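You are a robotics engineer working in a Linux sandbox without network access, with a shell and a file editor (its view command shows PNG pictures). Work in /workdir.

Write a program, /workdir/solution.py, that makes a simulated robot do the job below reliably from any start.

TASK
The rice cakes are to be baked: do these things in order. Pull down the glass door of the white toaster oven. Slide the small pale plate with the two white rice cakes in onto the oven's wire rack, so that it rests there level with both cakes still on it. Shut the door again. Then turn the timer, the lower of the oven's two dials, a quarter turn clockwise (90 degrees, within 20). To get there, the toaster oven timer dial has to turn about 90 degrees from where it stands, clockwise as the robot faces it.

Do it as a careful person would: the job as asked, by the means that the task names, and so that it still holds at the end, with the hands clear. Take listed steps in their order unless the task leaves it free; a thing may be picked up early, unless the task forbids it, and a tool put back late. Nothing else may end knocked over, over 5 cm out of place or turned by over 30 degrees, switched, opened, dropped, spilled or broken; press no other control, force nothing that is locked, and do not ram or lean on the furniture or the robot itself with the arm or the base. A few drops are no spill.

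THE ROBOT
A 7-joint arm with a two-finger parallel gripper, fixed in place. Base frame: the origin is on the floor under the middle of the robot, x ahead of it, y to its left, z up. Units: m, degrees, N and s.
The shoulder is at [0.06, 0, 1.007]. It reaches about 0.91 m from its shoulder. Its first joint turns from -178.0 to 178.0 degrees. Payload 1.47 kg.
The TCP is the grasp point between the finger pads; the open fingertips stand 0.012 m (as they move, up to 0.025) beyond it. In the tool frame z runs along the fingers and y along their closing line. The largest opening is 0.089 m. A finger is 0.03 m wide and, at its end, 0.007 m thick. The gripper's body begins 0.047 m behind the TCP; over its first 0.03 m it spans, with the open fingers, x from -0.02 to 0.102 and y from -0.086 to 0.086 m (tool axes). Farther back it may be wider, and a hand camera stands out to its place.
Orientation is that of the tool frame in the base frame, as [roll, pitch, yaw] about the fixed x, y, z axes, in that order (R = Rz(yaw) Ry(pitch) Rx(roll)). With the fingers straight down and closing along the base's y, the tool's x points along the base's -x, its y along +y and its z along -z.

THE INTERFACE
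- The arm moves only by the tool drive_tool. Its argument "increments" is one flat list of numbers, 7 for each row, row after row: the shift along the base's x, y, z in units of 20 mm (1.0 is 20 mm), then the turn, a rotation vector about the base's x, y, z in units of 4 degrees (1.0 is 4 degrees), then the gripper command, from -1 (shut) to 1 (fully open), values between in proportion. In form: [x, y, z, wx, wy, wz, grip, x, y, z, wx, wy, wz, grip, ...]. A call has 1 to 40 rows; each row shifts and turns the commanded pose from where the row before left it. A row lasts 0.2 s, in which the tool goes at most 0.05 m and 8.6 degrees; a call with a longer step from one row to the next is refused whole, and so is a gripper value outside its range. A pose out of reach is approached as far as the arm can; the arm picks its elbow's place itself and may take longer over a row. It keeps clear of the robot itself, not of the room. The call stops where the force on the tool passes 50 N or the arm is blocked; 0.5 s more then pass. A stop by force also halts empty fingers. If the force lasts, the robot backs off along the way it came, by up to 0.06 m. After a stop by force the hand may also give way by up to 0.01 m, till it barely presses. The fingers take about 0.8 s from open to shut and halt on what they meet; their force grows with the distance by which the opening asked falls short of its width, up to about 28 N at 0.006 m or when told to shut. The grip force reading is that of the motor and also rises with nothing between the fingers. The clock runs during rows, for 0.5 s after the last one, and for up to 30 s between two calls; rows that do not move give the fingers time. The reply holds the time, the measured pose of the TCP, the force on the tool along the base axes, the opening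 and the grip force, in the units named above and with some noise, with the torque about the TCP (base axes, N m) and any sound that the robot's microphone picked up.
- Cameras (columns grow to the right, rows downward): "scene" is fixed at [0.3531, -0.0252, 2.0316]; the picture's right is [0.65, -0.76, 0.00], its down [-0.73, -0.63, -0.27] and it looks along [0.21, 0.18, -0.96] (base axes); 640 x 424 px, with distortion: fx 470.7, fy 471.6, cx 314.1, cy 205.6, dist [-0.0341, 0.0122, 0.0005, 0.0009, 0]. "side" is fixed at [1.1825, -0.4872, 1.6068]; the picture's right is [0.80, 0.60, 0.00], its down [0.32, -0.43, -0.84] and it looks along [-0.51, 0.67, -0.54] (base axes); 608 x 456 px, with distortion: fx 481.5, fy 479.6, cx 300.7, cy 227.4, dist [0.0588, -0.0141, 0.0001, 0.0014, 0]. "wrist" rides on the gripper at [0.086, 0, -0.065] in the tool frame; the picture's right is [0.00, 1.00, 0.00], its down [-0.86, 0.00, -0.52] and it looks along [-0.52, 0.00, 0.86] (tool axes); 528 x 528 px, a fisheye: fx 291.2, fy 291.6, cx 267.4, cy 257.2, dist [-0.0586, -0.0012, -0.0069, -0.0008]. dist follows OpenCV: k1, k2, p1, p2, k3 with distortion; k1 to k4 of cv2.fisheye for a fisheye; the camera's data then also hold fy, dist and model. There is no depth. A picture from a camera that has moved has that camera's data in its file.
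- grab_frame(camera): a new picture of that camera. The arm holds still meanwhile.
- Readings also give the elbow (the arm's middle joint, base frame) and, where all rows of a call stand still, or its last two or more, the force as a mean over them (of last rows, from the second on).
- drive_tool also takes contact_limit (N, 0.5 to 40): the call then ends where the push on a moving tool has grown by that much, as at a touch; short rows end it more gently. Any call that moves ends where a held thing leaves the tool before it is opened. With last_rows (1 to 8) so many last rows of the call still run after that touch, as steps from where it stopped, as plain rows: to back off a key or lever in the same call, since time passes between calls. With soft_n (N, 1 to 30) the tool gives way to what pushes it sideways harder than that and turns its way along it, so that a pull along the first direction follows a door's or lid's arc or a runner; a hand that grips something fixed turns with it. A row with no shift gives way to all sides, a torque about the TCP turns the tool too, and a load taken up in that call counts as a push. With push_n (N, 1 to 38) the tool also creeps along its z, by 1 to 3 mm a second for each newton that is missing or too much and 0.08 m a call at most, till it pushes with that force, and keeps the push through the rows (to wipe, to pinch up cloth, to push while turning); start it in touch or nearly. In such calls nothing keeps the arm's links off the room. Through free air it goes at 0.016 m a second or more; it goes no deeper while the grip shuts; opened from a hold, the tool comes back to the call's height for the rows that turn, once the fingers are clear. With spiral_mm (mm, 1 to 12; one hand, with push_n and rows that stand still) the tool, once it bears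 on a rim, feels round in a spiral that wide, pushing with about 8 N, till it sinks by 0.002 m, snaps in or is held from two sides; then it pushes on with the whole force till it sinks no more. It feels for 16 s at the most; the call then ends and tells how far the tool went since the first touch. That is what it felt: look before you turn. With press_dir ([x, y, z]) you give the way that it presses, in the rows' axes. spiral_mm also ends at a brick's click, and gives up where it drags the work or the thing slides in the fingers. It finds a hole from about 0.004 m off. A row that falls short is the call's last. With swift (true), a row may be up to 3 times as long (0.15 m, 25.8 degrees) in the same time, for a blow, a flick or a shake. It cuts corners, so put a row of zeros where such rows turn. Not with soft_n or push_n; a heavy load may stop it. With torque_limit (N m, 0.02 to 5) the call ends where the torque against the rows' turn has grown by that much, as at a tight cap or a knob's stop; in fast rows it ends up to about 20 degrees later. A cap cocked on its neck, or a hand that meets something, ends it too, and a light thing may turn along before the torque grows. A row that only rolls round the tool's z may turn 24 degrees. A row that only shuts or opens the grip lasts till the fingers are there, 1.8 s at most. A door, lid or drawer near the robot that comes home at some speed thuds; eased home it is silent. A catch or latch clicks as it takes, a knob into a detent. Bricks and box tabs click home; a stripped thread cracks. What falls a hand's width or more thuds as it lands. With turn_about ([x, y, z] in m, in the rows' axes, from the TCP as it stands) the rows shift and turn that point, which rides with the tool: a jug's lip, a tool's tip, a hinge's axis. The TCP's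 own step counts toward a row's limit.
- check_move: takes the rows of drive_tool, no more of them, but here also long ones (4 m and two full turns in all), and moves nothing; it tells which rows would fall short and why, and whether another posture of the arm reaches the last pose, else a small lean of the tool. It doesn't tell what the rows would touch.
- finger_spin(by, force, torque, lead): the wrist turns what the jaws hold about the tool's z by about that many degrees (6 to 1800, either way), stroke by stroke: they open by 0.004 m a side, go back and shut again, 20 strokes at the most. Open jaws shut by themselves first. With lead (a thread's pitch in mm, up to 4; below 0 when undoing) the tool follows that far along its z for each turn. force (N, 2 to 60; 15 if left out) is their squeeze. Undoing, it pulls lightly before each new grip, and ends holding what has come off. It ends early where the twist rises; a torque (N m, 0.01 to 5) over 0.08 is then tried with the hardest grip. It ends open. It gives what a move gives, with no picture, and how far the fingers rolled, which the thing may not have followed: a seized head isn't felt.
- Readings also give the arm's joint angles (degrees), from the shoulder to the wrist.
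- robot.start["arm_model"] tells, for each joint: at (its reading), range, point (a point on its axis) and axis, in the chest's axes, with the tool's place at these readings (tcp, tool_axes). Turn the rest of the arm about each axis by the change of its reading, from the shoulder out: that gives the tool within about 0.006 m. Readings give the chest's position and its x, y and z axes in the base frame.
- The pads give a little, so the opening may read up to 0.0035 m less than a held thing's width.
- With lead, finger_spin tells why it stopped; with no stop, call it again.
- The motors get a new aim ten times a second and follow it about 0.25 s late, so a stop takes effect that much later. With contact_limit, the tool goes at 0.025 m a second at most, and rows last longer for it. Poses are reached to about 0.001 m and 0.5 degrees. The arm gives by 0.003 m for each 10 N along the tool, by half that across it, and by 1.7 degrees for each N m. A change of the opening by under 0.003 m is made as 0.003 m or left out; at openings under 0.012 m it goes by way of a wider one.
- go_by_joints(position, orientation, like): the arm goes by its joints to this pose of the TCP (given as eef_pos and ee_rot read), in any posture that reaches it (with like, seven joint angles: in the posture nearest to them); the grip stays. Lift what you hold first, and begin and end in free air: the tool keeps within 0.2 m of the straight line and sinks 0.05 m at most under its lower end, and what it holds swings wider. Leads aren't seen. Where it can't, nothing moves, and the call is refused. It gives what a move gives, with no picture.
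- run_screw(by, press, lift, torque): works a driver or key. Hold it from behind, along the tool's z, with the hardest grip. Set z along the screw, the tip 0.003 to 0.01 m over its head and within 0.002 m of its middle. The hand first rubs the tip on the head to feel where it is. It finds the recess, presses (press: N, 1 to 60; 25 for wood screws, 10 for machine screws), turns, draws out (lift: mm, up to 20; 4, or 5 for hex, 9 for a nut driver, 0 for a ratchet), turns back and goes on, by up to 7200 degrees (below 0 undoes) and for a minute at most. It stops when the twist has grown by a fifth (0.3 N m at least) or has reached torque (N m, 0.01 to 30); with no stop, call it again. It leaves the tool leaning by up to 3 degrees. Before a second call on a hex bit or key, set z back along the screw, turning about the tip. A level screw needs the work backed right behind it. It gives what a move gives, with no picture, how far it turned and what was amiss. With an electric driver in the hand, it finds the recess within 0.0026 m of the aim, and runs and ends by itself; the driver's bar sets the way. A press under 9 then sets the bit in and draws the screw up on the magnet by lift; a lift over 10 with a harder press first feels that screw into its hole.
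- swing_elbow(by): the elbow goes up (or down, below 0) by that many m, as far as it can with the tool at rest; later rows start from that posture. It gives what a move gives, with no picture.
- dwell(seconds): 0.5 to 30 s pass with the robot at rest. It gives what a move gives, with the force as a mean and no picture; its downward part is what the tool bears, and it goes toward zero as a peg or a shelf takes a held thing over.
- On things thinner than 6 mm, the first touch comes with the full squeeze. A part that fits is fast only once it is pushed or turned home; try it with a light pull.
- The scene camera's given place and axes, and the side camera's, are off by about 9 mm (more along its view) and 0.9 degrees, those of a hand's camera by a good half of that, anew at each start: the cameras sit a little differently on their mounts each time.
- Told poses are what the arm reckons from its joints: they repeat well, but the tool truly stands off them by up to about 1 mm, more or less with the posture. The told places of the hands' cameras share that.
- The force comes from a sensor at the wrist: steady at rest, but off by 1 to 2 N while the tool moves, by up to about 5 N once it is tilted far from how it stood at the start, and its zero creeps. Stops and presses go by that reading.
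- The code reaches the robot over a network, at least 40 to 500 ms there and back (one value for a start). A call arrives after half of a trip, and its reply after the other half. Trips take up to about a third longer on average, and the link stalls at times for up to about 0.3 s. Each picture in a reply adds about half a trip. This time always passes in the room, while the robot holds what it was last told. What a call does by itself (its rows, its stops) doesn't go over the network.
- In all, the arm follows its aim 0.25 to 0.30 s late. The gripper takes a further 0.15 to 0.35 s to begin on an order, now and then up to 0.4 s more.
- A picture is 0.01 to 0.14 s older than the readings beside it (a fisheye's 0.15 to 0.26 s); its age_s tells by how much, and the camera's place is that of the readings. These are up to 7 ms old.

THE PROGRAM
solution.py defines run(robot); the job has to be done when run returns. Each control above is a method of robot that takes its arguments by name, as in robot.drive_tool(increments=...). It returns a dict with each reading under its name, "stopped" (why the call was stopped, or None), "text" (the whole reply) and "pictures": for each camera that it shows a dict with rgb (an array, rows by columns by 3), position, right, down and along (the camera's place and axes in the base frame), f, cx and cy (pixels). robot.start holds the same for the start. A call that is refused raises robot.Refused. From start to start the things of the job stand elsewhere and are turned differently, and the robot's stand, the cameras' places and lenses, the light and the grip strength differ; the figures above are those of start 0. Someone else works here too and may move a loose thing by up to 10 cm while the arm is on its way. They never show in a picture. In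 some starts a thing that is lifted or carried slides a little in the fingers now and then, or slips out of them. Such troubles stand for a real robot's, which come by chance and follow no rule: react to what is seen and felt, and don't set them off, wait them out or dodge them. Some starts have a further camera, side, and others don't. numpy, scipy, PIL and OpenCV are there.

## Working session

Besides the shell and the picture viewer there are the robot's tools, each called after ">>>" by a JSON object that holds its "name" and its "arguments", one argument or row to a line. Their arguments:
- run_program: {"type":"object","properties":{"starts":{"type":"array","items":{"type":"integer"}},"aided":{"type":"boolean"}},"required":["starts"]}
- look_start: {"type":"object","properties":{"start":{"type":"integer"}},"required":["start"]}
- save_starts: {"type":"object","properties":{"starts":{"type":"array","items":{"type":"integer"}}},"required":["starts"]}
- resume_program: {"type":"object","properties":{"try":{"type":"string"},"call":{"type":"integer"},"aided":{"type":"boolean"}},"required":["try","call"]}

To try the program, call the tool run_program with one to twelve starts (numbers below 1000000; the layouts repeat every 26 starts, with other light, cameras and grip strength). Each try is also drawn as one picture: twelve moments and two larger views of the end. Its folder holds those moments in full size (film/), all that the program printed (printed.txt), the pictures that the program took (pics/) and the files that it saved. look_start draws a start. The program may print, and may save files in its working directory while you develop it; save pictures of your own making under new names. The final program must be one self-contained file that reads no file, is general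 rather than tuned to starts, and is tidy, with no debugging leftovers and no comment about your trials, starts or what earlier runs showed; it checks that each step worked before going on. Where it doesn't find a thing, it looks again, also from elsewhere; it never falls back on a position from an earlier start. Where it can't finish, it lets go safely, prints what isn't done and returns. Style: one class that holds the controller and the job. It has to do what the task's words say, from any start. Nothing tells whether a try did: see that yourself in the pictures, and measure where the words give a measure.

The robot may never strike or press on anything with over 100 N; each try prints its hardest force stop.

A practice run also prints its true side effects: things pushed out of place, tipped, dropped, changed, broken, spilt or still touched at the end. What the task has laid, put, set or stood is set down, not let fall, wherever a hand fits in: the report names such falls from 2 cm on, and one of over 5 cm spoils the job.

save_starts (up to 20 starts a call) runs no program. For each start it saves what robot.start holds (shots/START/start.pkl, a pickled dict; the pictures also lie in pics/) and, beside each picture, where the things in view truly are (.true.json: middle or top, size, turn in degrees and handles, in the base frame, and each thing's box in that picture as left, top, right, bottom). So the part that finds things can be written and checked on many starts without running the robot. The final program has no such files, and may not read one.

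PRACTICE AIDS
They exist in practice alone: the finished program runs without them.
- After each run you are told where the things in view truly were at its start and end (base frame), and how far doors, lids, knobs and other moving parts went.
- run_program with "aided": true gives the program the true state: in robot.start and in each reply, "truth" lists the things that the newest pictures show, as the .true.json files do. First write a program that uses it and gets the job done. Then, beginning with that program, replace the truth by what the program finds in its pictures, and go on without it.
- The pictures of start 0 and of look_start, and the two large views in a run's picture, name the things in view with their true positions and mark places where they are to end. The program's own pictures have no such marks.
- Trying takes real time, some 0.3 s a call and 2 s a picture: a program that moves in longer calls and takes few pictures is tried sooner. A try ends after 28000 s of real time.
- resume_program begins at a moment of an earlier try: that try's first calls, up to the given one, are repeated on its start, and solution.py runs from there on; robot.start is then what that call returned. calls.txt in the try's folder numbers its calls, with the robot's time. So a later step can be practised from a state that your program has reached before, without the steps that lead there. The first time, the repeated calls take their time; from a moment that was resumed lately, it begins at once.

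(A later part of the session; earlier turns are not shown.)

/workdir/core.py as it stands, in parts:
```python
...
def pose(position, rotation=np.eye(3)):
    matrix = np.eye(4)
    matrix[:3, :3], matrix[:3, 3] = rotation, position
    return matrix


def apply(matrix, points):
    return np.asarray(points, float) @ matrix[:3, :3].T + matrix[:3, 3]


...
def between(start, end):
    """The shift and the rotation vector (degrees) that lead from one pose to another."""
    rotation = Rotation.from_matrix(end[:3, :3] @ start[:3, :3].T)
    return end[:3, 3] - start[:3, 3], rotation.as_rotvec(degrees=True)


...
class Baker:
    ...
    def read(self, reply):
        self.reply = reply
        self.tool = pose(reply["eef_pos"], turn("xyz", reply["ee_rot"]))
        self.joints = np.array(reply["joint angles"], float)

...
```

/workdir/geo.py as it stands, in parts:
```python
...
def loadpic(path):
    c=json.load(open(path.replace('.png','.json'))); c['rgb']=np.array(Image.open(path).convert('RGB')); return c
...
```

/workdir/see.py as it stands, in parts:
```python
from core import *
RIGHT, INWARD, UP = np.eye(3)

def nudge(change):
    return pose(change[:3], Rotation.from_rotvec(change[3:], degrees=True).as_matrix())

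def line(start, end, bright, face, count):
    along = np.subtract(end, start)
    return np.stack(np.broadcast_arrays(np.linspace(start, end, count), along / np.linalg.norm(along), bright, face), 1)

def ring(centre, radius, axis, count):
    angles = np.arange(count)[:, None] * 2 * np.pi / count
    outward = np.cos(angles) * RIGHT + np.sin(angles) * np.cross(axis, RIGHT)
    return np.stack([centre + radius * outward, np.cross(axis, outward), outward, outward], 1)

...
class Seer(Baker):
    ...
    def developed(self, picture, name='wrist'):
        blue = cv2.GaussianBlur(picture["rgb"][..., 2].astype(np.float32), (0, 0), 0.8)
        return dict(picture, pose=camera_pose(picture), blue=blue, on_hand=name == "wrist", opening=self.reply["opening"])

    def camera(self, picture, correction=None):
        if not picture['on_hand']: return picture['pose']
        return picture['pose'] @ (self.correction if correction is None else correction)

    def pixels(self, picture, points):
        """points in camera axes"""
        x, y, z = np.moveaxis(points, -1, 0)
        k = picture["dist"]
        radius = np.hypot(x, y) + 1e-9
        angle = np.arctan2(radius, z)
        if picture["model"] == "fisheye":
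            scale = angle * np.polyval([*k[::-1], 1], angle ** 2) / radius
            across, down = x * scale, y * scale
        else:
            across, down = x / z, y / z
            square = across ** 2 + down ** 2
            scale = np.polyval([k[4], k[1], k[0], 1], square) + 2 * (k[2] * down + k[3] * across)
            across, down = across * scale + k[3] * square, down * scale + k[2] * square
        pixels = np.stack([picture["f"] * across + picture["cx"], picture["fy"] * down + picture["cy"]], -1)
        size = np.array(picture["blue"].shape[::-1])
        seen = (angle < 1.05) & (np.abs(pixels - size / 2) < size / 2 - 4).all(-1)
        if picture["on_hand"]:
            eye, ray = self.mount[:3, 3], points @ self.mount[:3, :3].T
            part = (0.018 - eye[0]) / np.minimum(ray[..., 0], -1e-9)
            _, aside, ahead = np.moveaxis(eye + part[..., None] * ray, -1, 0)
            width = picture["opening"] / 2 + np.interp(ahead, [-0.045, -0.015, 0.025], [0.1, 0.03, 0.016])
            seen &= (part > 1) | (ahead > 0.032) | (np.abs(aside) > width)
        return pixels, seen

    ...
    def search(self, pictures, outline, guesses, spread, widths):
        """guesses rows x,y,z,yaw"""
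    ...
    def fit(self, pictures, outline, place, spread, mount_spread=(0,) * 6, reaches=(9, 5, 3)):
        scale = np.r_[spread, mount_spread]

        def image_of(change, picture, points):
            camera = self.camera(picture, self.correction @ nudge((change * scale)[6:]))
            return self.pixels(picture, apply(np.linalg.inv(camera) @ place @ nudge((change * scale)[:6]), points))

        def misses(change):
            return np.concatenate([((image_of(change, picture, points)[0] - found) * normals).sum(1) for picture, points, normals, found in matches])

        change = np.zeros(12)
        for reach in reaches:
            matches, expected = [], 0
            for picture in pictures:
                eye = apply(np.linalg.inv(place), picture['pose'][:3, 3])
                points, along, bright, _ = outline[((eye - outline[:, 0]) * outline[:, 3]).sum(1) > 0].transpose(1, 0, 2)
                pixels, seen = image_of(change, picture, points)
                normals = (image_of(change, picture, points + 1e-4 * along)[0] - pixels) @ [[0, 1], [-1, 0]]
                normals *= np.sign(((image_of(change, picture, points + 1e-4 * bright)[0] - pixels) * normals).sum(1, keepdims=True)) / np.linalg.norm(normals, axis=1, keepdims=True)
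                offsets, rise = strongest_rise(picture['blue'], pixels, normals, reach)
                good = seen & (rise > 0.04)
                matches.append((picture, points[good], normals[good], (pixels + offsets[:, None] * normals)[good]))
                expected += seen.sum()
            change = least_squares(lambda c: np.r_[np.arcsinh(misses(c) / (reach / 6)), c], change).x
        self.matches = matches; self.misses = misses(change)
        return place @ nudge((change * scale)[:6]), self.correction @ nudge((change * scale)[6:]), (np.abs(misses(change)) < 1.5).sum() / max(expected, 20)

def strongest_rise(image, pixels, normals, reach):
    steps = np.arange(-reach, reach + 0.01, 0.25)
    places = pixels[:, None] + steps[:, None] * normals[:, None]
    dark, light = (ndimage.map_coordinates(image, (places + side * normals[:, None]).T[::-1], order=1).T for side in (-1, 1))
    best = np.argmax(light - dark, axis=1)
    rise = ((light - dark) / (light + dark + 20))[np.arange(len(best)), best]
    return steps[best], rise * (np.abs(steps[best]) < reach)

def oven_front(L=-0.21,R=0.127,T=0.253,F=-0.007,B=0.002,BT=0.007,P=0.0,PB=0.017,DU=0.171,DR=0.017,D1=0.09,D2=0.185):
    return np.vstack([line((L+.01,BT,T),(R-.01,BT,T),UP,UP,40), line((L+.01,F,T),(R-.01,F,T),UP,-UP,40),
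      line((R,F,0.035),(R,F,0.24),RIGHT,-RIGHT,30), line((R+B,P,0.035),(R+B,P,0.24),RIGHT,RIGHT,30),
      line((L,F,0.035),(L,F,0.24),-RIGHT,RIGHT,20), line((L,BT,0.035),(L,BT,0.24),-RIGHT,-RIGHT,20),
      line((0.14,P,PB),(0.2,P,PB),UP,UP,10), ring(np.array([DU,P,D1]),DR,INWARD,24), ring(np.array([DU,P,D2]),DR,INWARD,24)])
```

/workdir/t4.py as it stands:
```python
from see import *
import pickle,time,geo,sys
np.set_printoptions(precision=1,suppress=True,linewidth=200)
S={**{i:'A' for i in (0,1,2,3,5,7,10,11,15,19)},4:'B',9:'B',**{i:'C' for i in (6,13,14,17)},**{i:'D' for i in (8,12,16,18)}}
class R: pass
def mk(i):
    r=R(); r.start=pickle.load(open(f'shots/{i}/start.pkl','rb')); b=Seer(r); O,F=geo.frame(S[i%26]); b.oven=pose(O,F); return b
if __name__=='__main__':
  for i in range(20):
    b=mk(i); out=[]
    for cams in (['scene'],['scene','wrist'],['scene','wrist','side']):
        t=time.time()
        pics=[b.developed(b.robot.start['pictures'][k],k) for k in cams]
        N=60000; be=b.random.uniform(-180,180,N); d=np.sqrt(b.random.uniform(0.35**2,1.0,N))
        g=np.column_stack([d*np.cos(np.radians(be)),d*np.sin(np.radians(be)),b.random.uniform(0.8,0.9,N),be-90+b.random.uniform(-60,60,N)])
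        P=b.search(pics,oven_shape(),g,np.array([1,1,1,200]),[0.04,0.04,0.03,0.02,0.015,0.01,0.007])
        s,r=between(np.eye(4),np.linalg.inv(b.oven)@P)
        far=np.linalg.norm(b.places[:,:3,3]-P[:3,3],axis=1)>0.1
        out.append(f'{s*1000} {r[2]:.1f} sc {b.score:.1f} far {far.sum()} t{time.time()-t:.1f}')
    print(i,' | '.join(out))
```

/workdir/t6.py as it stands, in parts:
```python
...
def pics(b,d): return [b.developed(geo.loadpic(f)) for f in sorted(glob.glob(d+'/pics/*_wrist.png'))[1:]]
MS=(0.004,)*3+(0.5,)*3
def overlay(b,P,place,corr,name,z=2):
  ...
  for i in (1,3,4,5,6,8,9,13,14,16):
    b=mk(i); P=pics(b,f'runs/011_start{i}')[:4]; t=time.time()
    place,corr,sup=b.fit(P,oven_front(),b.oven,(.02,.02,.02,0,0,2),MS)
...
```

View /workdir/pics/m1.png

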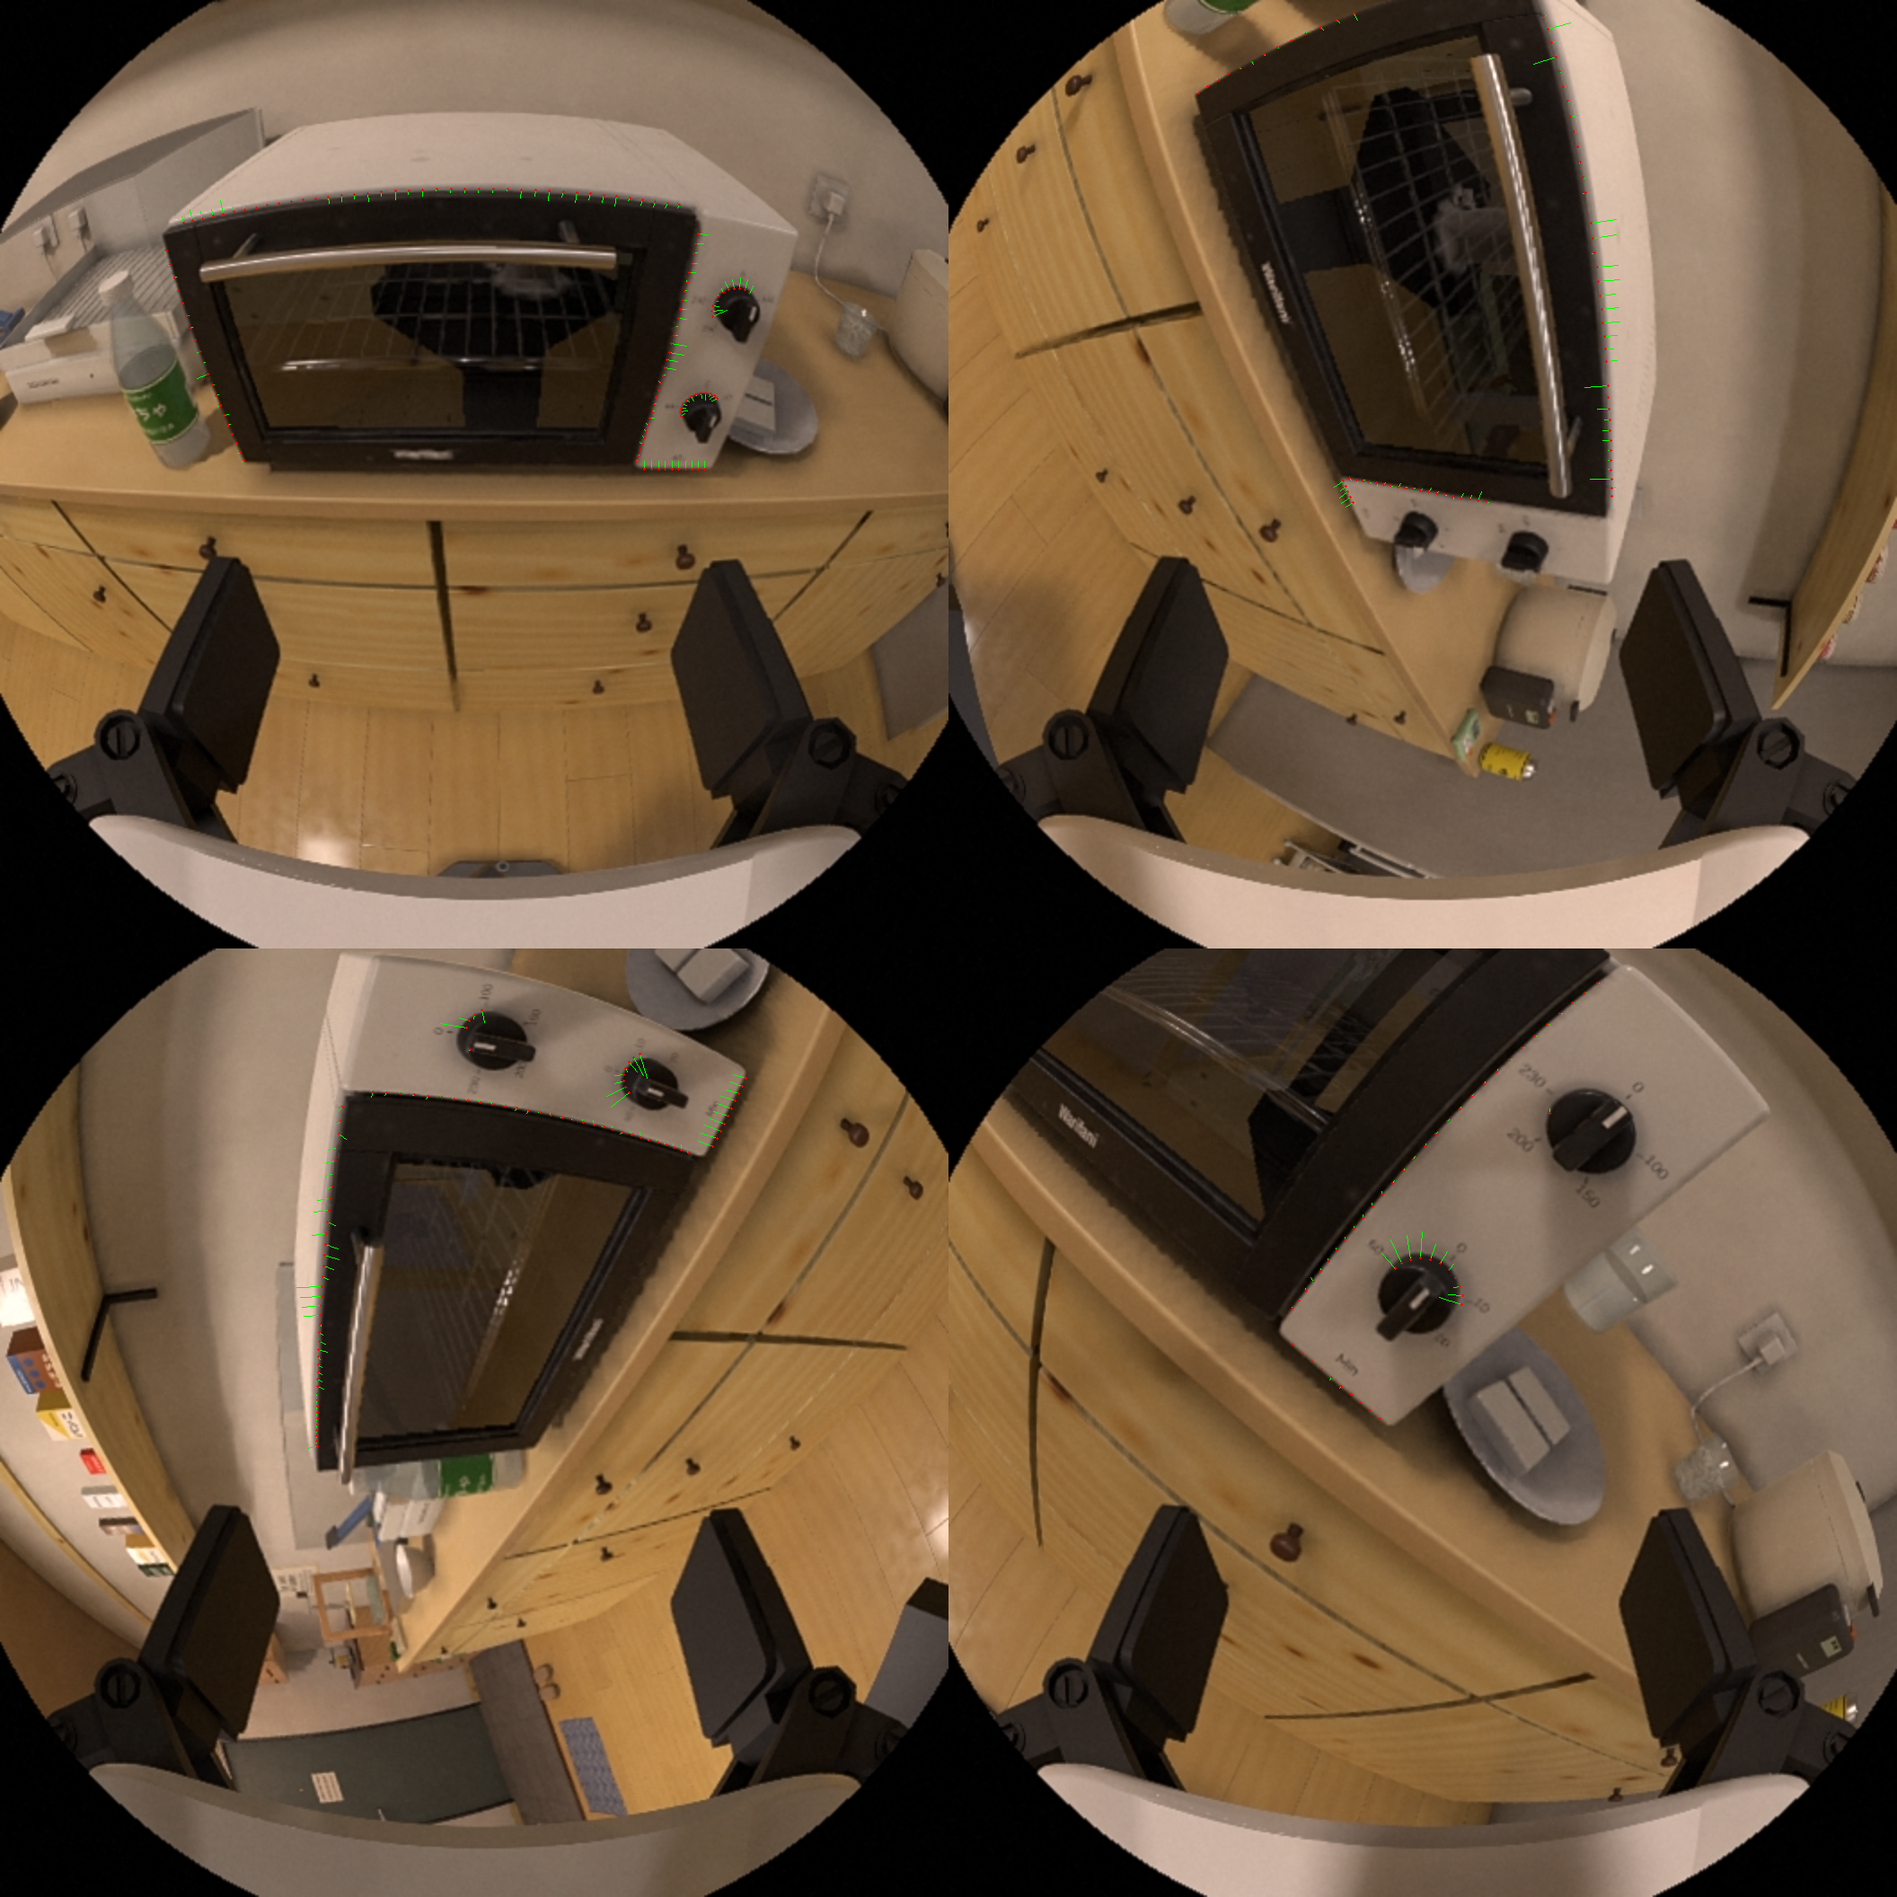

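```bash
cd /workdir; python - <<'E'
s=open('see.py').read()
s=s.replace("""            seen &= (part > 1) | (ahead > 0.032) | (np.abs(aside) > width)""","""            between_fingers = (ahead > -0.005) & (np.abs(aside) < 0.7 * picture["opening"] / 2 - 0.006)
            seen &= (part > 1) | (ahead > 0.032) | (np.abs(aside) > width) | between_fingers""")
s=s.replace("""    best = np.argmax(light - dark, axis=1)
    rise = ((light - dark) / (light + dark + 20))[np.arange(len(best)), best]""","""    rise = (light - dark) / (light + dark + SOFT[0])
    best = np.argmax(rise, axis=1)
    rise = rise[np.arange(len(best)), best]""")
s=s.replace("RIGHT, INWARD, UP = np.eye(3)","RIGHT, INWARD, UP = np.eye(3)\nSOFT=[60]")
s=s.replace("rise > 0.04","rise > 0.03")
s=s[:s.index('def oven_front')]+'''
NOM=dict(L=-0.21,R=0.127,T=0.253,F=-0.007,B=0.002,BT=0.007,P=0.0,PB=0.017,DU=0.171,DR=0.017,D1=0.09,D2=0.185,LF=-0.007,PD=0.0)
def oven_front(**kw):
    g=dict(NOM,**kw); L,R,T,F,B,BT,P,PB,DU,DR,D1,D2,LF,PD=[g[k] for k in NOM]
    return np.vstack([line((-0.2,BT,T),(0.117,BT,T),UP,UP,40),
      line((R,F,0.035),(R,F,0.24),RIGHT,-RIGHT,30), line((R+B,P,0.035),(R+B,P,0.24),RIGHT,RIGHT,30),
      line((L,LF,0.035),(L,LF,0.24),-RIGHT,RIGHT,20),
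      line((0.14,P,PB),(0.2,P,PB),UP,UP,10), ring(np.array([DU,PD,D1]),DR,INWARD,24), ring(np.array([DU,PD,D2]),DR,INWARD,24)])
'''
open('see.py','w').write(s)
E
cat > t7.py <<'E'
from t6 import *
import see
see.SOFT[0]=float(sys.argv[1])
ST=(1,3,4,5,6,8,9,13,14,16)
B=[mk(i) for i in ST]; PP=[pics(b,f'runs/011_start{i}')[:4] for b,i in zip(B,ST)]
keys=list(NOM); x=np.zeros(len(keys)+6*len(ST))
def model(x): return oven_front(**{k:NOM[k]+x[j]*0.001 for j,k in enumerate(keys)})
def corr(x,s): return nudge(x[len(keys)+6*s:][:6]*[.001,.001,.001,.1,.1,.1])
grp=np.repeat(np.arange(7),[40,30,30,20,10,24,24])
for reach in (12,8,5,3,3):
    M=[]; O=model(x)
    for s,(b,P) in enumerate(zip(B,PP)):
        for v,p in enumerate(P):
            T=np.linalg.inv(p['pose']@corr(x,s))@b.oven; eye=np.linalg.inv(T)[:3,3]
            im=lambda q:b.pixels(p,apply(T,q)); px,seen=im(O[:,0])
            n=(im(O[:,0]+1e-4*O[:,1])[0]-px)@[[0,1],[-1,0]]; n*=np.sign(((im(O[:,0]+1e-4*O[:,2])[0]-px)*n).sum(1,keepdims=True))/np.linalg.norm(n,axis=1,keepdims=True)
            off,rise=strongest_rise(p['blue'],px,n,reach); g=np.where(seen&(rise>0.03)&(((eye-O[:,0])*O[:,3]).sum(1)>0))[0]
            M.append((s,v,p,g,n[g],(px+off[:,None]*n)[g],np.linalg.inv(p['pose'])@b.oven))
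    def miss(x):
        O=model(x); C=[np.linalg.inv(corr(x,s)) for s in range(len(ST))]
        return [((B[s].pixels(p,apply(C[s]@T,O[g,0]))[0]-f)*n).sum(1) for s,v,p,g,n,f,T in M]
    x=least_squares(lambda x:np.r_[np.arcsinh(np.concatenate(miss(x))/(reach/6)),x/5],x,max_nfev=12).x
print({k:round(float(NOM[k]+x[j]*0.001),4) for j,k in enumerate(keys)})
m=miss(x); print('mad',np.median(np.abs(np.concatenate(m))))
np.set_printoptions(precision=2)
for v in range(4):
    r=np.concatenate([a for a,e in zip(m,M) if e[1]==v]); G=np.concatenate([grp[e[3]] for e in M if e[1]==v])
    print(v,[f'{np.median(r[G==k]):.2f}/{np.std(r[G==k]):.2f}' if (G==k).any() else '-' for k in range(7)])
O=model(x)
for s,(b,P) in enumerate(zip(B,PP)):
    place,c,sup=b.fit(P,O,b.oven,(.02,.02,.02,0,0,2),MS)
    d,r=between(np.eye(4),np.linalg.inv(b.oven)@place); s2,r2=between(np.eye(4),c)
    print(ST[s],x[len(keys)+6*s:][:6].round(1),'free',(d*1000).round(1),round(r[2],2),(s2*1000).round(1),(r2*10).round(1),'sup',round(sup,2),'mad',np.median(np.abs(b.misses)).round(2))
E
OMP_NUM_THREADS=1 python t7.py 60 > /tmp/a.txt & OMP_NUM_THREADS=1 python t7.py 10 > /tmp/b.txt; wait; cat /tmp/a.txt /tmp/b.txt
```

```text
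{'L': -0.2047, 'R': 0.1342, 'T': 0.243, 'F': -0.0018, 'B': -0.001, 'BT': 0.0105, 'P': -0.0025, 'PB': 0.0146, 'DU': 0.172, 'DR': 0.015, 'D1': 0.0901, 'D2': 0.1853, 'LF': -0.0071, 'PD': -0.0073}
mad 0.2602909048703768
0 ['-0.01/0.43', '-0.00/0.68', '-', '-0.02/0.48', '0.01/0.26', '0.02/0.28', '0.00/0.31']
1 ['0.02/1.15', '-0.00/0.46', '-', '0.01/0.60', '-0.23/0.34', '0.01/0.32', '-0.01/0.39']
2 ['-0.01/0.65', '-', '-0.00/0.50', '0.01/0.41', '-0.00/0.46', '0.00/0.50', '-0.00/0.66']
3 ['-', '-', '-0.00/0.34', '-', '0.01/0.33', '-0.17/0.40', '-0.01/0.50']
1 [ 3.2 -0.8  0.2 -0.5 -0.4 -0.9] free [ 0.3 -0.9 -0.8] 0.02 [ 3.7  0.7 -0.1] [ 0.1 -1.  -0.1] sup 0.98 mad 0.25
3 [ 5.6  5.1  2.7  0.4 -5.9 -0.5] free [-0.1 -0.7  0.7] 0.17 [6.  4.4 1.8] [-1.  -6.5 -1.6] sup 0.97 mad 0.24
4 [ 1.5 -0.4  6.8 -3.7  1.4  1.1] free [ 0.3  0.4 -0.2] -0.12 [ 1.6 -0.6  7. ] [-3.8  1.4  1.9] sup 0.99 mad 0.24
5 [ -3.2   3.4 -19.7  -8.7  -4.1  -0.1] free [-0.2  1.9 -1. ] -0.03 [ -3.7   3.9 -18. ] [-6.4 -3.6  0.3] sup 0.97 mad 0.26
6 [ 2.6  4.5  7.6 -4.9 -1.3 -2.8] free [-0.6 -1.7  0.2] 0.13 [1.7 4.  6.9] [-6.9 -0.4 -2.5] sup 0.97 mad 0.24
8 [ 4.8  3.1 -1.6 -3.6 -4.3 -3. ] free [ 0.6 -0.6 -0. ] 0.13 [ 5.9  2.8 -2.4] [-4.7 -5.2 -3.8] sup 0.96 mad 0.28
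9 [ 3.3 -1.9 -0.9  1.1  4.2 -0.2] free [0.  0.5 0.1] 0.04 [ 3.4 -2.6 -0.6] [ 0.7  4.1 -0.6] sup 0.96 mad 0.24
13 [ 5.4  4.7  3.  -0.6  3.1  2.6] free [-0.8  0.5 -0.2] 0.04 [4.8 3.7 3.6] [-1.4  3.5  2.2] sup 0.99 mad 0.26
14 [-5.   4.   2.7 -0.3  8.3 -0.7] free [ 0.6 -1.9  1.5] 0.2 [-2.9  3.7  0.7] [-2.2  6.  -3.1] sup 0.97 mad 0.25
16 [ 2.6  2.8 -2.7 -0.5 -0.4 -2.5] free [ 0.8 -0.2  0.3] 0.06 [ 3.7  1.6 -3.3] [-2.6 -1.3 -3.4] sup 0.97 mad 0.24
{'L': -0.2047, 'R': 0.1332, 'T': 0.2427, 'F': -0.0028, 'B': -0.0001, 'BT': 0.0108, 'P': -0.0026, 'PB': 0.014, 'DU': 0.1721, 'DR': 0.0148, 'D1': 0.0903, 'D2': 0.1854, 'LF': -0.0073, 'PD': -0.008}
mad 0.2653009185959111
0 ['0.00/0.42', '-0.00/0.75', '-', '-0.03/0.49', '0.02/0.31', '0.03/0.28', '0.01/0.32']
1 ['0.03/0.78', '-0.00/0.47', '-', '0.13/0.60', '-0.24/0.36', '-0.00/0.39', '-0.04/0.48']
2 ['-0.01/0.61', '-', '0.02/0.54', '0.02/0.40', '-0.01/0.41', '-0.02/0.54', '-0.01/0.73']
3 ['-', '-', '0.01/0.40', '-', '0.04/0.37', '-0.18/0.40', '-0.02/0.54']
1 [ 3.7 -0.2 -0.4 -0.3 -1.1 -0.8] free [ 0.2 -0.6 -0.9] 0.02 [ 4.1  1.1 -0.3] [ 0.8 -1.6 -0.2] sup 0.98 mad 0.24
3 [ 6.   5.3  2.3  0.2 -6.2 -0.8] free [-0.2 -0.4  0.8] 0.16 [6.4 4.5 1.4] [-1.  -6.9 -2. ] sup 0.99 mad 0.25
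4 [ 1.9 -0.   6.3 -3.7  1.   0.9] free [ 0.2  0.8 -0.4] -0.16 [ 1.7 -0.2  6.8] [-3.4  1.3  2. ] sup 1.0 mad 0.24
5 [ -2.6   3.9 -20.4  -8.4  -4.9  -0.3] free [-0.2  1.6 -0.9] -0.01 [ -3.1   4.2 -19. ] [-6.7 -4.3 -0. ] sup 0.99 mad 0.25
6 [ 2.7  5.   7.1 -4.7 -1.3 -2.9] free [-0.6 -1.9  0.3] 0.17 [1.9 4.6 6.2] [-6.8 -0.6 -2.7] sup 0.98 mad 0.24
8 [ 5.4  3.7 -2.4 -3.4 -4.7 -3. ] free [ 0.6 -0.6  0. ] 0.11 [ 6.3  3.  -2.8] [-4.8 -5.7 -3.8] sup 0.98 mad 0.26
9 [ 3.5 -1.6 -1.3  1.2  4.   0. ] free [0.1 0.5 0.1] 0.05 [ 3.7 -2.2 -1.1] [ 0.8  3.9 -0.7] sup 0.97 mad 0.25
13 [ 5.6  5.3  2.4 -0.1  3.   2.5] free [-0.7  0.  -0.1] 0.07 [5.1 4.6 2.5] [-1.1  3.3  2.2] sup 0.98 mad 0.26
14 [-5.2  4.8  2.2  0.3  8.8 -0.9] free [ 0.5 -1.8  1.6] 0.21 [-3.   4.2  0.2] [-1.8  6.1 -3.3] sup 0.99 mad 0.24
16 [ 3.   3.2 -3.4 -0.6 -0.9 -2.6] free [ 0.8 -0.4  0.3] 0.07 [ 4.1  2.  -3.9] [-2.6 -1.9 -3.3] sup 0.99 mad 0.24
```

```bash
cd /workdir; python - <<'E'
s=open('see.py').read()
s=s.replace("SOFT=[60]","SOFT=[30]")
s=s.replace("NOM=dict(L=-0.21,R=0.127,T=0.253,F=-0.007,B=0.002,BT=0.007,P=0.0,PB=0.017,DU=0.171,DR=0.017,D1=0.09,D2=0.185,LF=-0.007,PD=0.0)","NOM=dict(L=-0.2047,R=0.1336,T=0.2428,F=-0.0024,B=-0.0005,BT=0.0106,P=-0.0025,PB=0.0143,DU=0.172,DR=0.0149,D1=0.0902,D2=0.1853,LF=-0.0072,PD=-0.0077)")
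s+='''
def rim(R=0.083,H=0.0235,n=72):
    o=ring(np.array([0,0,H]),R,UP,n); o[:,2]*=-1; o[:,3]=UP; return o
'''
open('see.py','w').write(s)
E
sed -i 's/MS=(0.004,)\*3+(0.5,)\*3/MS=(0.005,0.005,0.01,0.5,0.5,0.5)/' t6.py
cat > t8.py <<'E'
from t6 import *
import re
ST=(1,3,4,5,6,8,9,13,14,16); ims=[]
for i in ST:
    b=mk(i); P=pics(b,f'runs/011_start{i}'); true=b.oven
    tp=np.array(re.search(r'plate \[(.*?)\]',open(f'runs/011_start{i}/printed.txt').read()).group(1).split(),float)/1000*[1,1,0]
    b.oven,b.correction,sup=b.fit(P[:4],oven_front(),b.oven,(.02,.02,.02,0,0,2),MS,(12,8,5,3))
    t=time.time()
    u,n=np.meshgrid(np.arange(0.25,0.75,0.01),np.arange(-0.05,0.4,0.01))
    g=np.column_stack([apply(b.oven,np.column_stack([u.ravel(),n.ravel(),0*u.ravel()])),0*u.ravel()])
    pl=b.search(P[4:],rim(n=36),g,np.array([1,1,0,0]),[0.012,0.008,0.005])
    e0=apply(np.linalg.inv(true),pl[:3,3])-tp
    pl,_,sup=b.fit(P[4:],rim(),pl,(.01,.01,.001,0,0,0),reaches=(6,4,3))
    e=apply(np.linalg.inv(true),pl[:3,3])-tp
    print(i,'search',e0*1000,round(b.score,1),'fit',e*1000,round(sup,2),np.median(b.misses).round(2),np.median(np.abs(b.misses)).round(2),round(time.time()-t,1))
    picture,points,normals,found=b.matches[0]; z=2
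    im=Image.fromarray(picture['rgb']).resize((528*z,528*z),Image.BICUBIC); D=ImageDraw.Draw(im)
    px=b.pixels(picture,apply(np.linalg.inv(b.camera(picture))@pl,points))[0]
    for p,f in zip(px,found):
        p=(p+.5)*z; f=(f+.5)*z; D.line([*p,*(p+(f-p)*5)],fill=(0,255,0)); D.point([*p],fill=(255,0,0))
    tips=np.array([[x,y*(0.0445+t),0.012] for x in(-.015,.015) for y in(-1,1) for t in(0,0.007)])
    for C,col in ((np.eye(4),(255,0,255)),(b.correction,(255,255,0))):
      for p in (b.pixels(picture,apply(np.linalg.inv(b.mount@C),tips))[0]+.5)*z: D.ellipse([p[0]-2,p[1]-2,p[0]+2,p[1]+2],fill=col)
    ims.append(im.crop((150,100,906,800)))
W=Image.new('RGB',(756*3,700*2))
for j,k in enumerate((1,2,3,4,6,8)): W.paste(ims[k],(j%3*756,j//3*700))
W.resize((1700,1050),Image.LANCZOS).save('pics/m1.png')
E
python t8.py
```

```text
1 search [-2.1  0.2 -0.8] 21.0 fit [-2.6 -5.6  4.9] 1.0 0.19 0.26 0.1
3 search [-0.2  3.4  0.8] 11.7 fit [ 0.6 -2.8  6.4] 1.0 0.42 0.45 0.1
4 search [ 0.6 -4.1 -0.2] 15.4 fit [  3.  -10.5   6.6] 1.0 0.22 0.38 0.1
5 search [-2.8 -0.2 -0.9] 20.5 fit [-2.5 -6.1  6.3] 1.0 0.16 0.22 0.1
6 search [-0.2  0.7  0.4] 13.1 fit [ 2.  -5.3  7.1] 1.0 0.2 0.21 0.1
8 search [-2.3 -5.3  0.1] 21.8 fit [-3.9 -9.9  5.3] 1.0 0.17 0.27 0.1
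9 search [-1.8  0.5  0.2] 14.4 fit [-0.5 -6.   6.1] 1.0 0.3 0.35 0.1
13 search [ 0.6 -2.3 -0.2] 18.3 fit [ 1.  -8.8  6.9] 1.0 0.18 0.23 0.1
14 search [ 0.3 -2.5  1.6] 20.8 fit [ 0.3 -8.1  8.3] 1.0 0.19 0.26 0.1
16 search [-1.  -0.5  0.3] 18.6 fit [ 1.6 -6.2  7. ] 1.0 0.19 0.37 0.1
```

View /workdir/pics/m1.png

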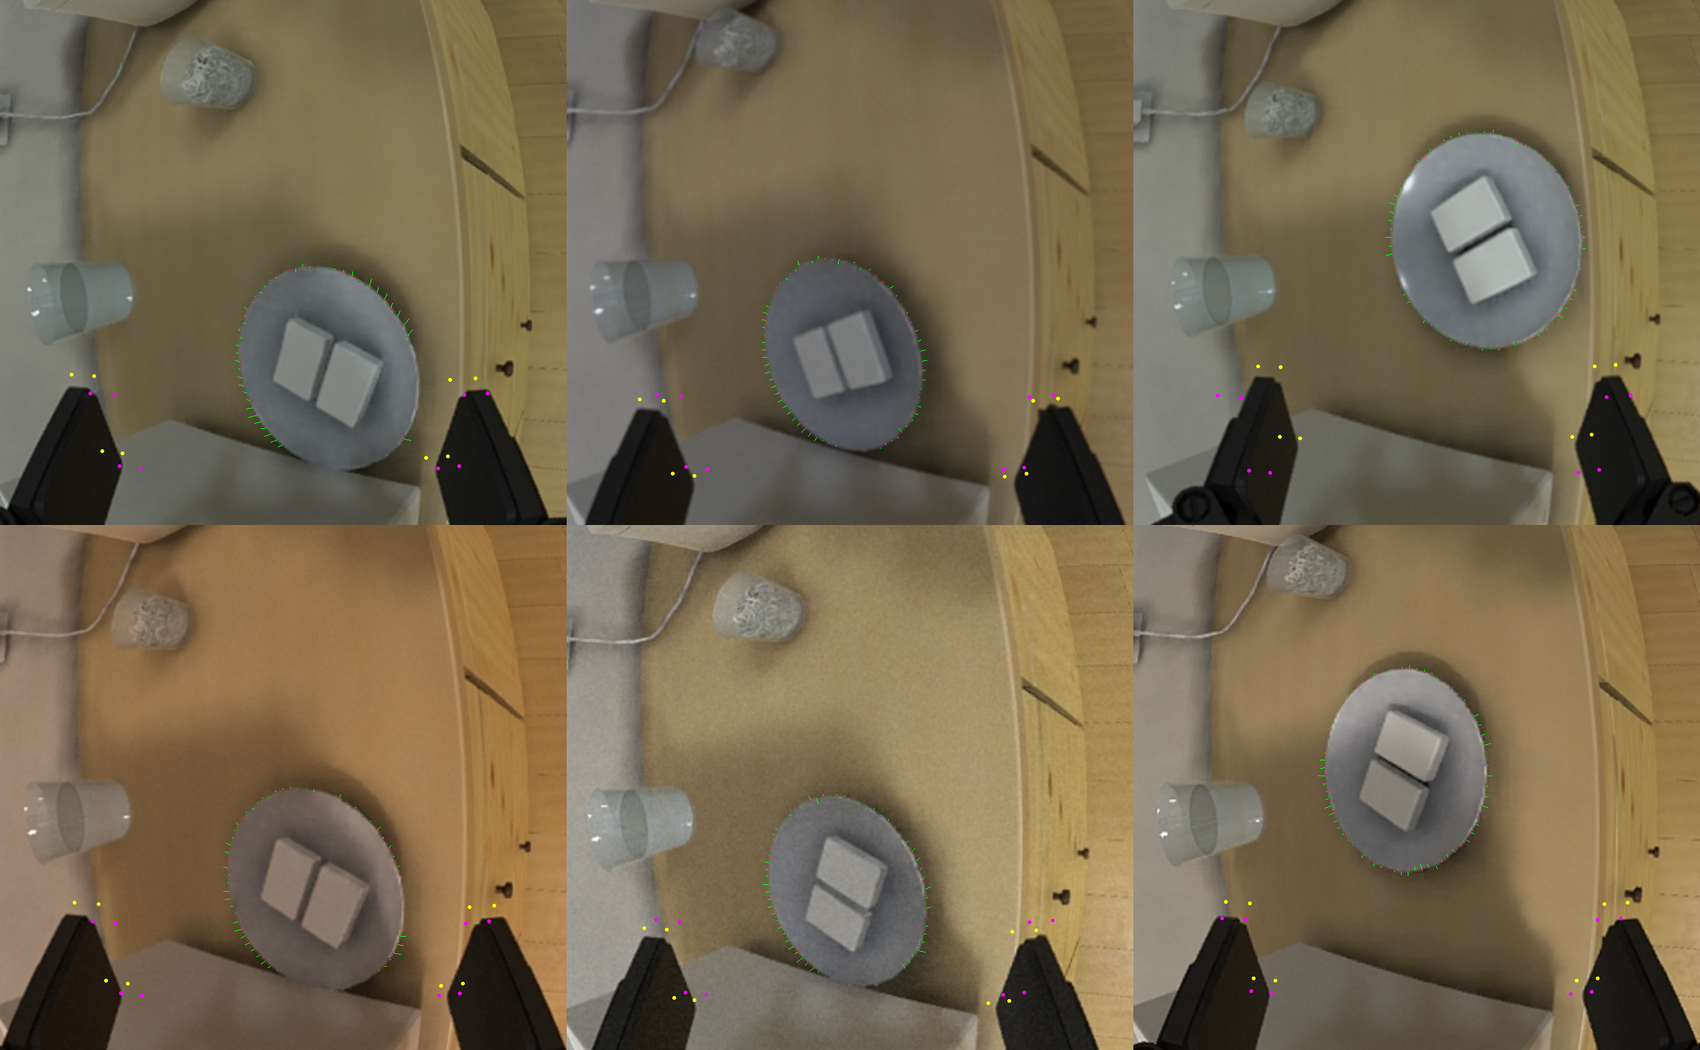

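```bash
cd /workdir; cat > t7.py <<'E'
from t6 import *
import see,re
ST=(1,3,4,5,6,8,9,13,14,16)
B=[mk(i) for i in ST]; PP=[pics(b,f'runs/011_start{i}') for b,i in zip(B,ST)]
TP=[np.array(re.search(r'plate \[(.*?)\]',open(f'runs/011_start{i}/printed.txt').read()).group(1).split(),float)/1000*[1,1,0] for i in ST]
ALL=dict(NOM,RR=0.0845,RH=0.0235,TZ=0.0105,TX=-0.015,TY=0.0515)
keys=list(ALL); x=np.zeros(len(keys)+6*len(ST))
def fingers(TZ,TX,TY):
    X,Y,Z=np.eye(3)
    return np.vstack([line((a,s*y,z),(c,s*y,z2),br*1.,X,8) for s in(-1,1) for a,c,y,z,z2,br in((-.011,.011,.0444,TZ,TZ,Z),(TX,TX,.0444,-0.015,0.006,-X),(.015,.015,TY,-0.002,0.007,s*Y))])
def models(x):
    g={k:ALL[k]+x[j]*0.001 for j,k in enumerate(keys)}
    return oven_front(**{k:g[k] for k in NOM}),rim(g['RR'],g['RH']),fingers(g['TZ'],g['TX'],g['TY'])
def corr(x,s): return nudge(x[len(keys)+6*s:][:6]*[.001,.001,.001,.1,.1,.1])
for s,(b,P) in enumerate(zip(B,PP)):
    _,c,_=b.fit(P[:4],oven_front(),b.oven,(0,)*6,MS,(12,8,5,3)); d,r=between(np.eye(4),c); x[len(keys)+6*s:][:6]=np.r_[d*1000,r*10]
for reach in (9,6,4,3,3):
    M=[]; OO=models(x)
    for s,(b,P) in enumerate(zip(B,PP)):
        views=[(v,p,0,np.linalg.inv(p['pose'])@b.oven) for v,p in enumerate(P[:4])]+[(4,P[4],1,np.linalg.inv(P[4]['pose'])@b.oven@pose(TP[s])),(5,dict(P[0],on_hand=False),2,np.linalg.inv(b.mount))]
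        for v,p,k,T0 in views:
            O=OO[k]; T=np.linalg.inv(corr(x,s))@T0; eye=np.linalg.inv(T)[:3,3]
            im=lambda q:b.pixels(p,apply(T,q)); px,seen=im(O[:,0])
            n=(im(O[:,0]+1e-4*O[:,1])[0]-px)@[[0,1],[-1,0]]; n*=np.sign(((im(O[:,0]+1e-4*O[:,2])[0]-px)*n).sum(1,keepdims=True))/np.linalg.norm(n,axis=1,keepdims=True)
            off,rise=strongest_rise(p['blue'],px,n,reach); g=np.where(seen&(rise>0.03)&(((eye-O[:,0])*O[:,3]).sum(1)>0))[0]
            M.append((s,v,p,g,n[g],(px+off[:,None]*n)[g],T0,k))
    def miss(x):
        O=models(x); C=[np.linalg.inv(corr(x,s)) for s in range(len(ST))]
        return [((B[s].pixels(p,apply(C[s]@T,O[k][g,0]))[0]-f)*n).sum(1) for s,v,p,g,n,f,T,k in M]
    x=least_squares(lambda x:np.r_[np.arcsinh(np.concatenate(miss(x))/(reach/6)),x/5],x,max_nfev=10).x
print({k:round(float(ALL[k]+x[j]*0.001),4) for j,k in enumerate(keys)})
m=miss(x); print('mad',[np.median(np.abs(np.concatenate([a for a,e in zip(m,M) if e[1]==v]))).round(2) for v in range(6)])
O=models(x)
for s,(b,P) in enumerate(zip(B,PP)):
    true=b.oven
    b.oven,b.correction,sup=b.fit(P[:4],O[0],b.oven,(.02,.02,.02,0,0,2),MS,(12,8,5,3))
    d,r=between(np.eye(4),np.linalg.inv(true)@b.oven); s2,r2=between(np.eye(4),b.correction)
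    pl,_,sup=b.fit(P[4:],O[1],b.oven@pose(TP[s]),(.01,.01,.0,0,0,0),reaches=(6,4,3))
    tip=apply(b.mount@b.correction@np.linalg.inv(corr(x,s))@np.linalg.inv(b.mount),[0,0,0.02])-[0,0,0.02]
    print(ST[s],x[len(keys)+6*s:][:6].round(1),'free',(d*1000).round(1),round(r[2],2),'tip',tip*1000,'plate',(apply(np.linalg.inv(true),pl[:3,3])-TP[s])*1000)
E
python t7.py
```

```text
{'L': -0.2039, 'R': 0.1337, 'T': 0.2416, 'F': -0.0009, 'B': -0.0007, 'BT': 0.0139, 'P': -0.0028, 'PB': 0.0158, 'DU': 0.1715, 'DR': 0.0148, 'D1': 0.0904, 'D2': 0.1851, 'LF': -0.0062, 'PD': -0.0067, 'RR': 0.0852, 'RH': 0.0216, 'TZ': 0.0101, 'TX': -0.0144, 'TY': 0.0517}
mad [np.float64(0.26), np.float64(0.49), np.float64(0.5), np.float64(0.25), np.float64(0.75), np.float64(0.23)]
1 [ 1.8 -1.2  1.5  0.1  1.7  0.7] free [ 0.4 -1.5 -0.7] 0.09 tip [-0.7  1.  -1. ] plate [-2.3  0.7 -0.7]
3 [ 4.1  3.5  4.1 -0.8 -3.3  0.6] free [ 0.  -1.3  0.9] 0.23 tip [ 0.6  0.9 -1.3] plate [-1.7  2.2  0.9]
4 [ 0.  -0.6  8.7 -2.7  3.2  3.1] free [ 0.5 -0.1 -0. ] -0.06 tip [ 0.8  0.9 -0.4] plate [ 0.7 -3.4 -0. ]
5 [ -3.6   2.1 -17.9  -9.2  -3.5  -0.2] free [-0.   0.9 -0.8] 0.06 tip [-0.9 -0.5  0.5] plate [-2.2 -0.8 -0.8]
6 [ 1.6  3.9  9.4 -4.7  0.6 -2. ] free [-0.5 -2.3  0.4] 0.18 tip [ 1.  -0.2 -1.3] plate [-0.2  0.6  0.4]
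8 [ 3.   2.7 -0.1 -3.  -1.8 -1.1] free [ 0.8 -1.4  0.3] 0.2 tip [ 1.   2.  -1.2] plate [-2.3 -5.   0.3]
9 [ 1.6 -2.9  0.6  0.9  6.8  1.3] free [ 0.3 -0.4  0.3] 0.14 tip [ 0.6  1.  -0.3] plate [-3.   0.1  0.3]
13 [ 3.8  3.8  4.8 -0.8  5.4  4.4] free [-0.7  0.2 -0.2] 0.09 tip [0.8 0.7 0.5] plate [ 1.5 -1.7 -0.2]
14 [-3.2  2.   4.2 -2.9  6.6 -3.4] free [ 0.5 -2.   1.5] 0.24 tip [ 0.5 -0.1 -2. ] plate [ 0.8 -1.2  1.5]
16 [ 2.2  1.5 -1.3 -1.6  1.  -3.4] free [ 1.  -1.1  0.5] 0.15 tip [ 0.8  0.6 -0.8] plate [-0.8  0.8  0.5]
```

```bash
cd /workdir; python - <<'E'
s=open('see.py').read()
s=s.replace("NOM=dict(L=-0.2047,R=0.1336,T=0.2428,F=-0.0024,B=-0.0005,BT=0.0106,P=-0.0025,PB=0.0143,DU=0.172,DR=0.0149,D1=0.0902,D2=0.1853,LF=-0.0072,PD=-0.0077)","NOM=dict(L=-0.2043,R=0.1336,T=0.2422,F=-0.0016,B=-0.0006,BT=0.012,P=-0.0027,PB=0.015,DU=0.1717,DR=0.0148,D1=0.0903,D2=0.1852,LF=-0.0067,PD=-0.0072)")
open('see.py','w').write(s)
E
cat > t8.py <<'E'
from t6 import *
def ortho(b,p,n,c,half=0.025,res=0.0002):
    a=np.arange(-half,half,res); U,Z=np.meshgrid(c[0]+a,c[1]-a)
    px=b.pixels(p,apply(np.linalg.inv(b.camera(p))@b.oven,np.stack([U,0*U+n,Z],-1)))[0].astype(np.float32)
    im=cv2.remap(p['rgb'],px[...,0],px[...,1],cv2.INTER_CUBIC); im=(255*(im/255.)**0.6).astype(np.uint8)
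    k=len(a)//2; im[k,::4]=(255,0,0); im[::4,k]=(255,0,0)
    for t in(-50,-25,25,50): im[k-3:k+4,k+t]=(0,255,0); im[k+t,k-3:k+4]=(0,255,0)
    return im
b=mk(0); P=pics(b,'runs/007_start0'); _,b.correction,sup=b.fit(P[:4],oven_front(),b.oven,(0,)*6,MS,(12,8,5,3)); print(sup,between(np.eye(4),b.correction))
Q=[b.developed(geo.loadpic(f'runs/010_start0/pics/{k}_wrist.png')) for k in (137,152)]
rows=[np.hstack([ortho(b,p,n,(0.1715,0.09)) for p in (P[1],P[2],P[3],P[6],*Q)]) for n in (-0.024,-0.028,-0.032)]
Image.fromarray(np.vstack(rows)).save('pics/m1.png')
E
python t8.py
```

```text
0.9444444444444444 (array([0., 0., 0.]), array([-0.2,  0.6, -0.3]))
```

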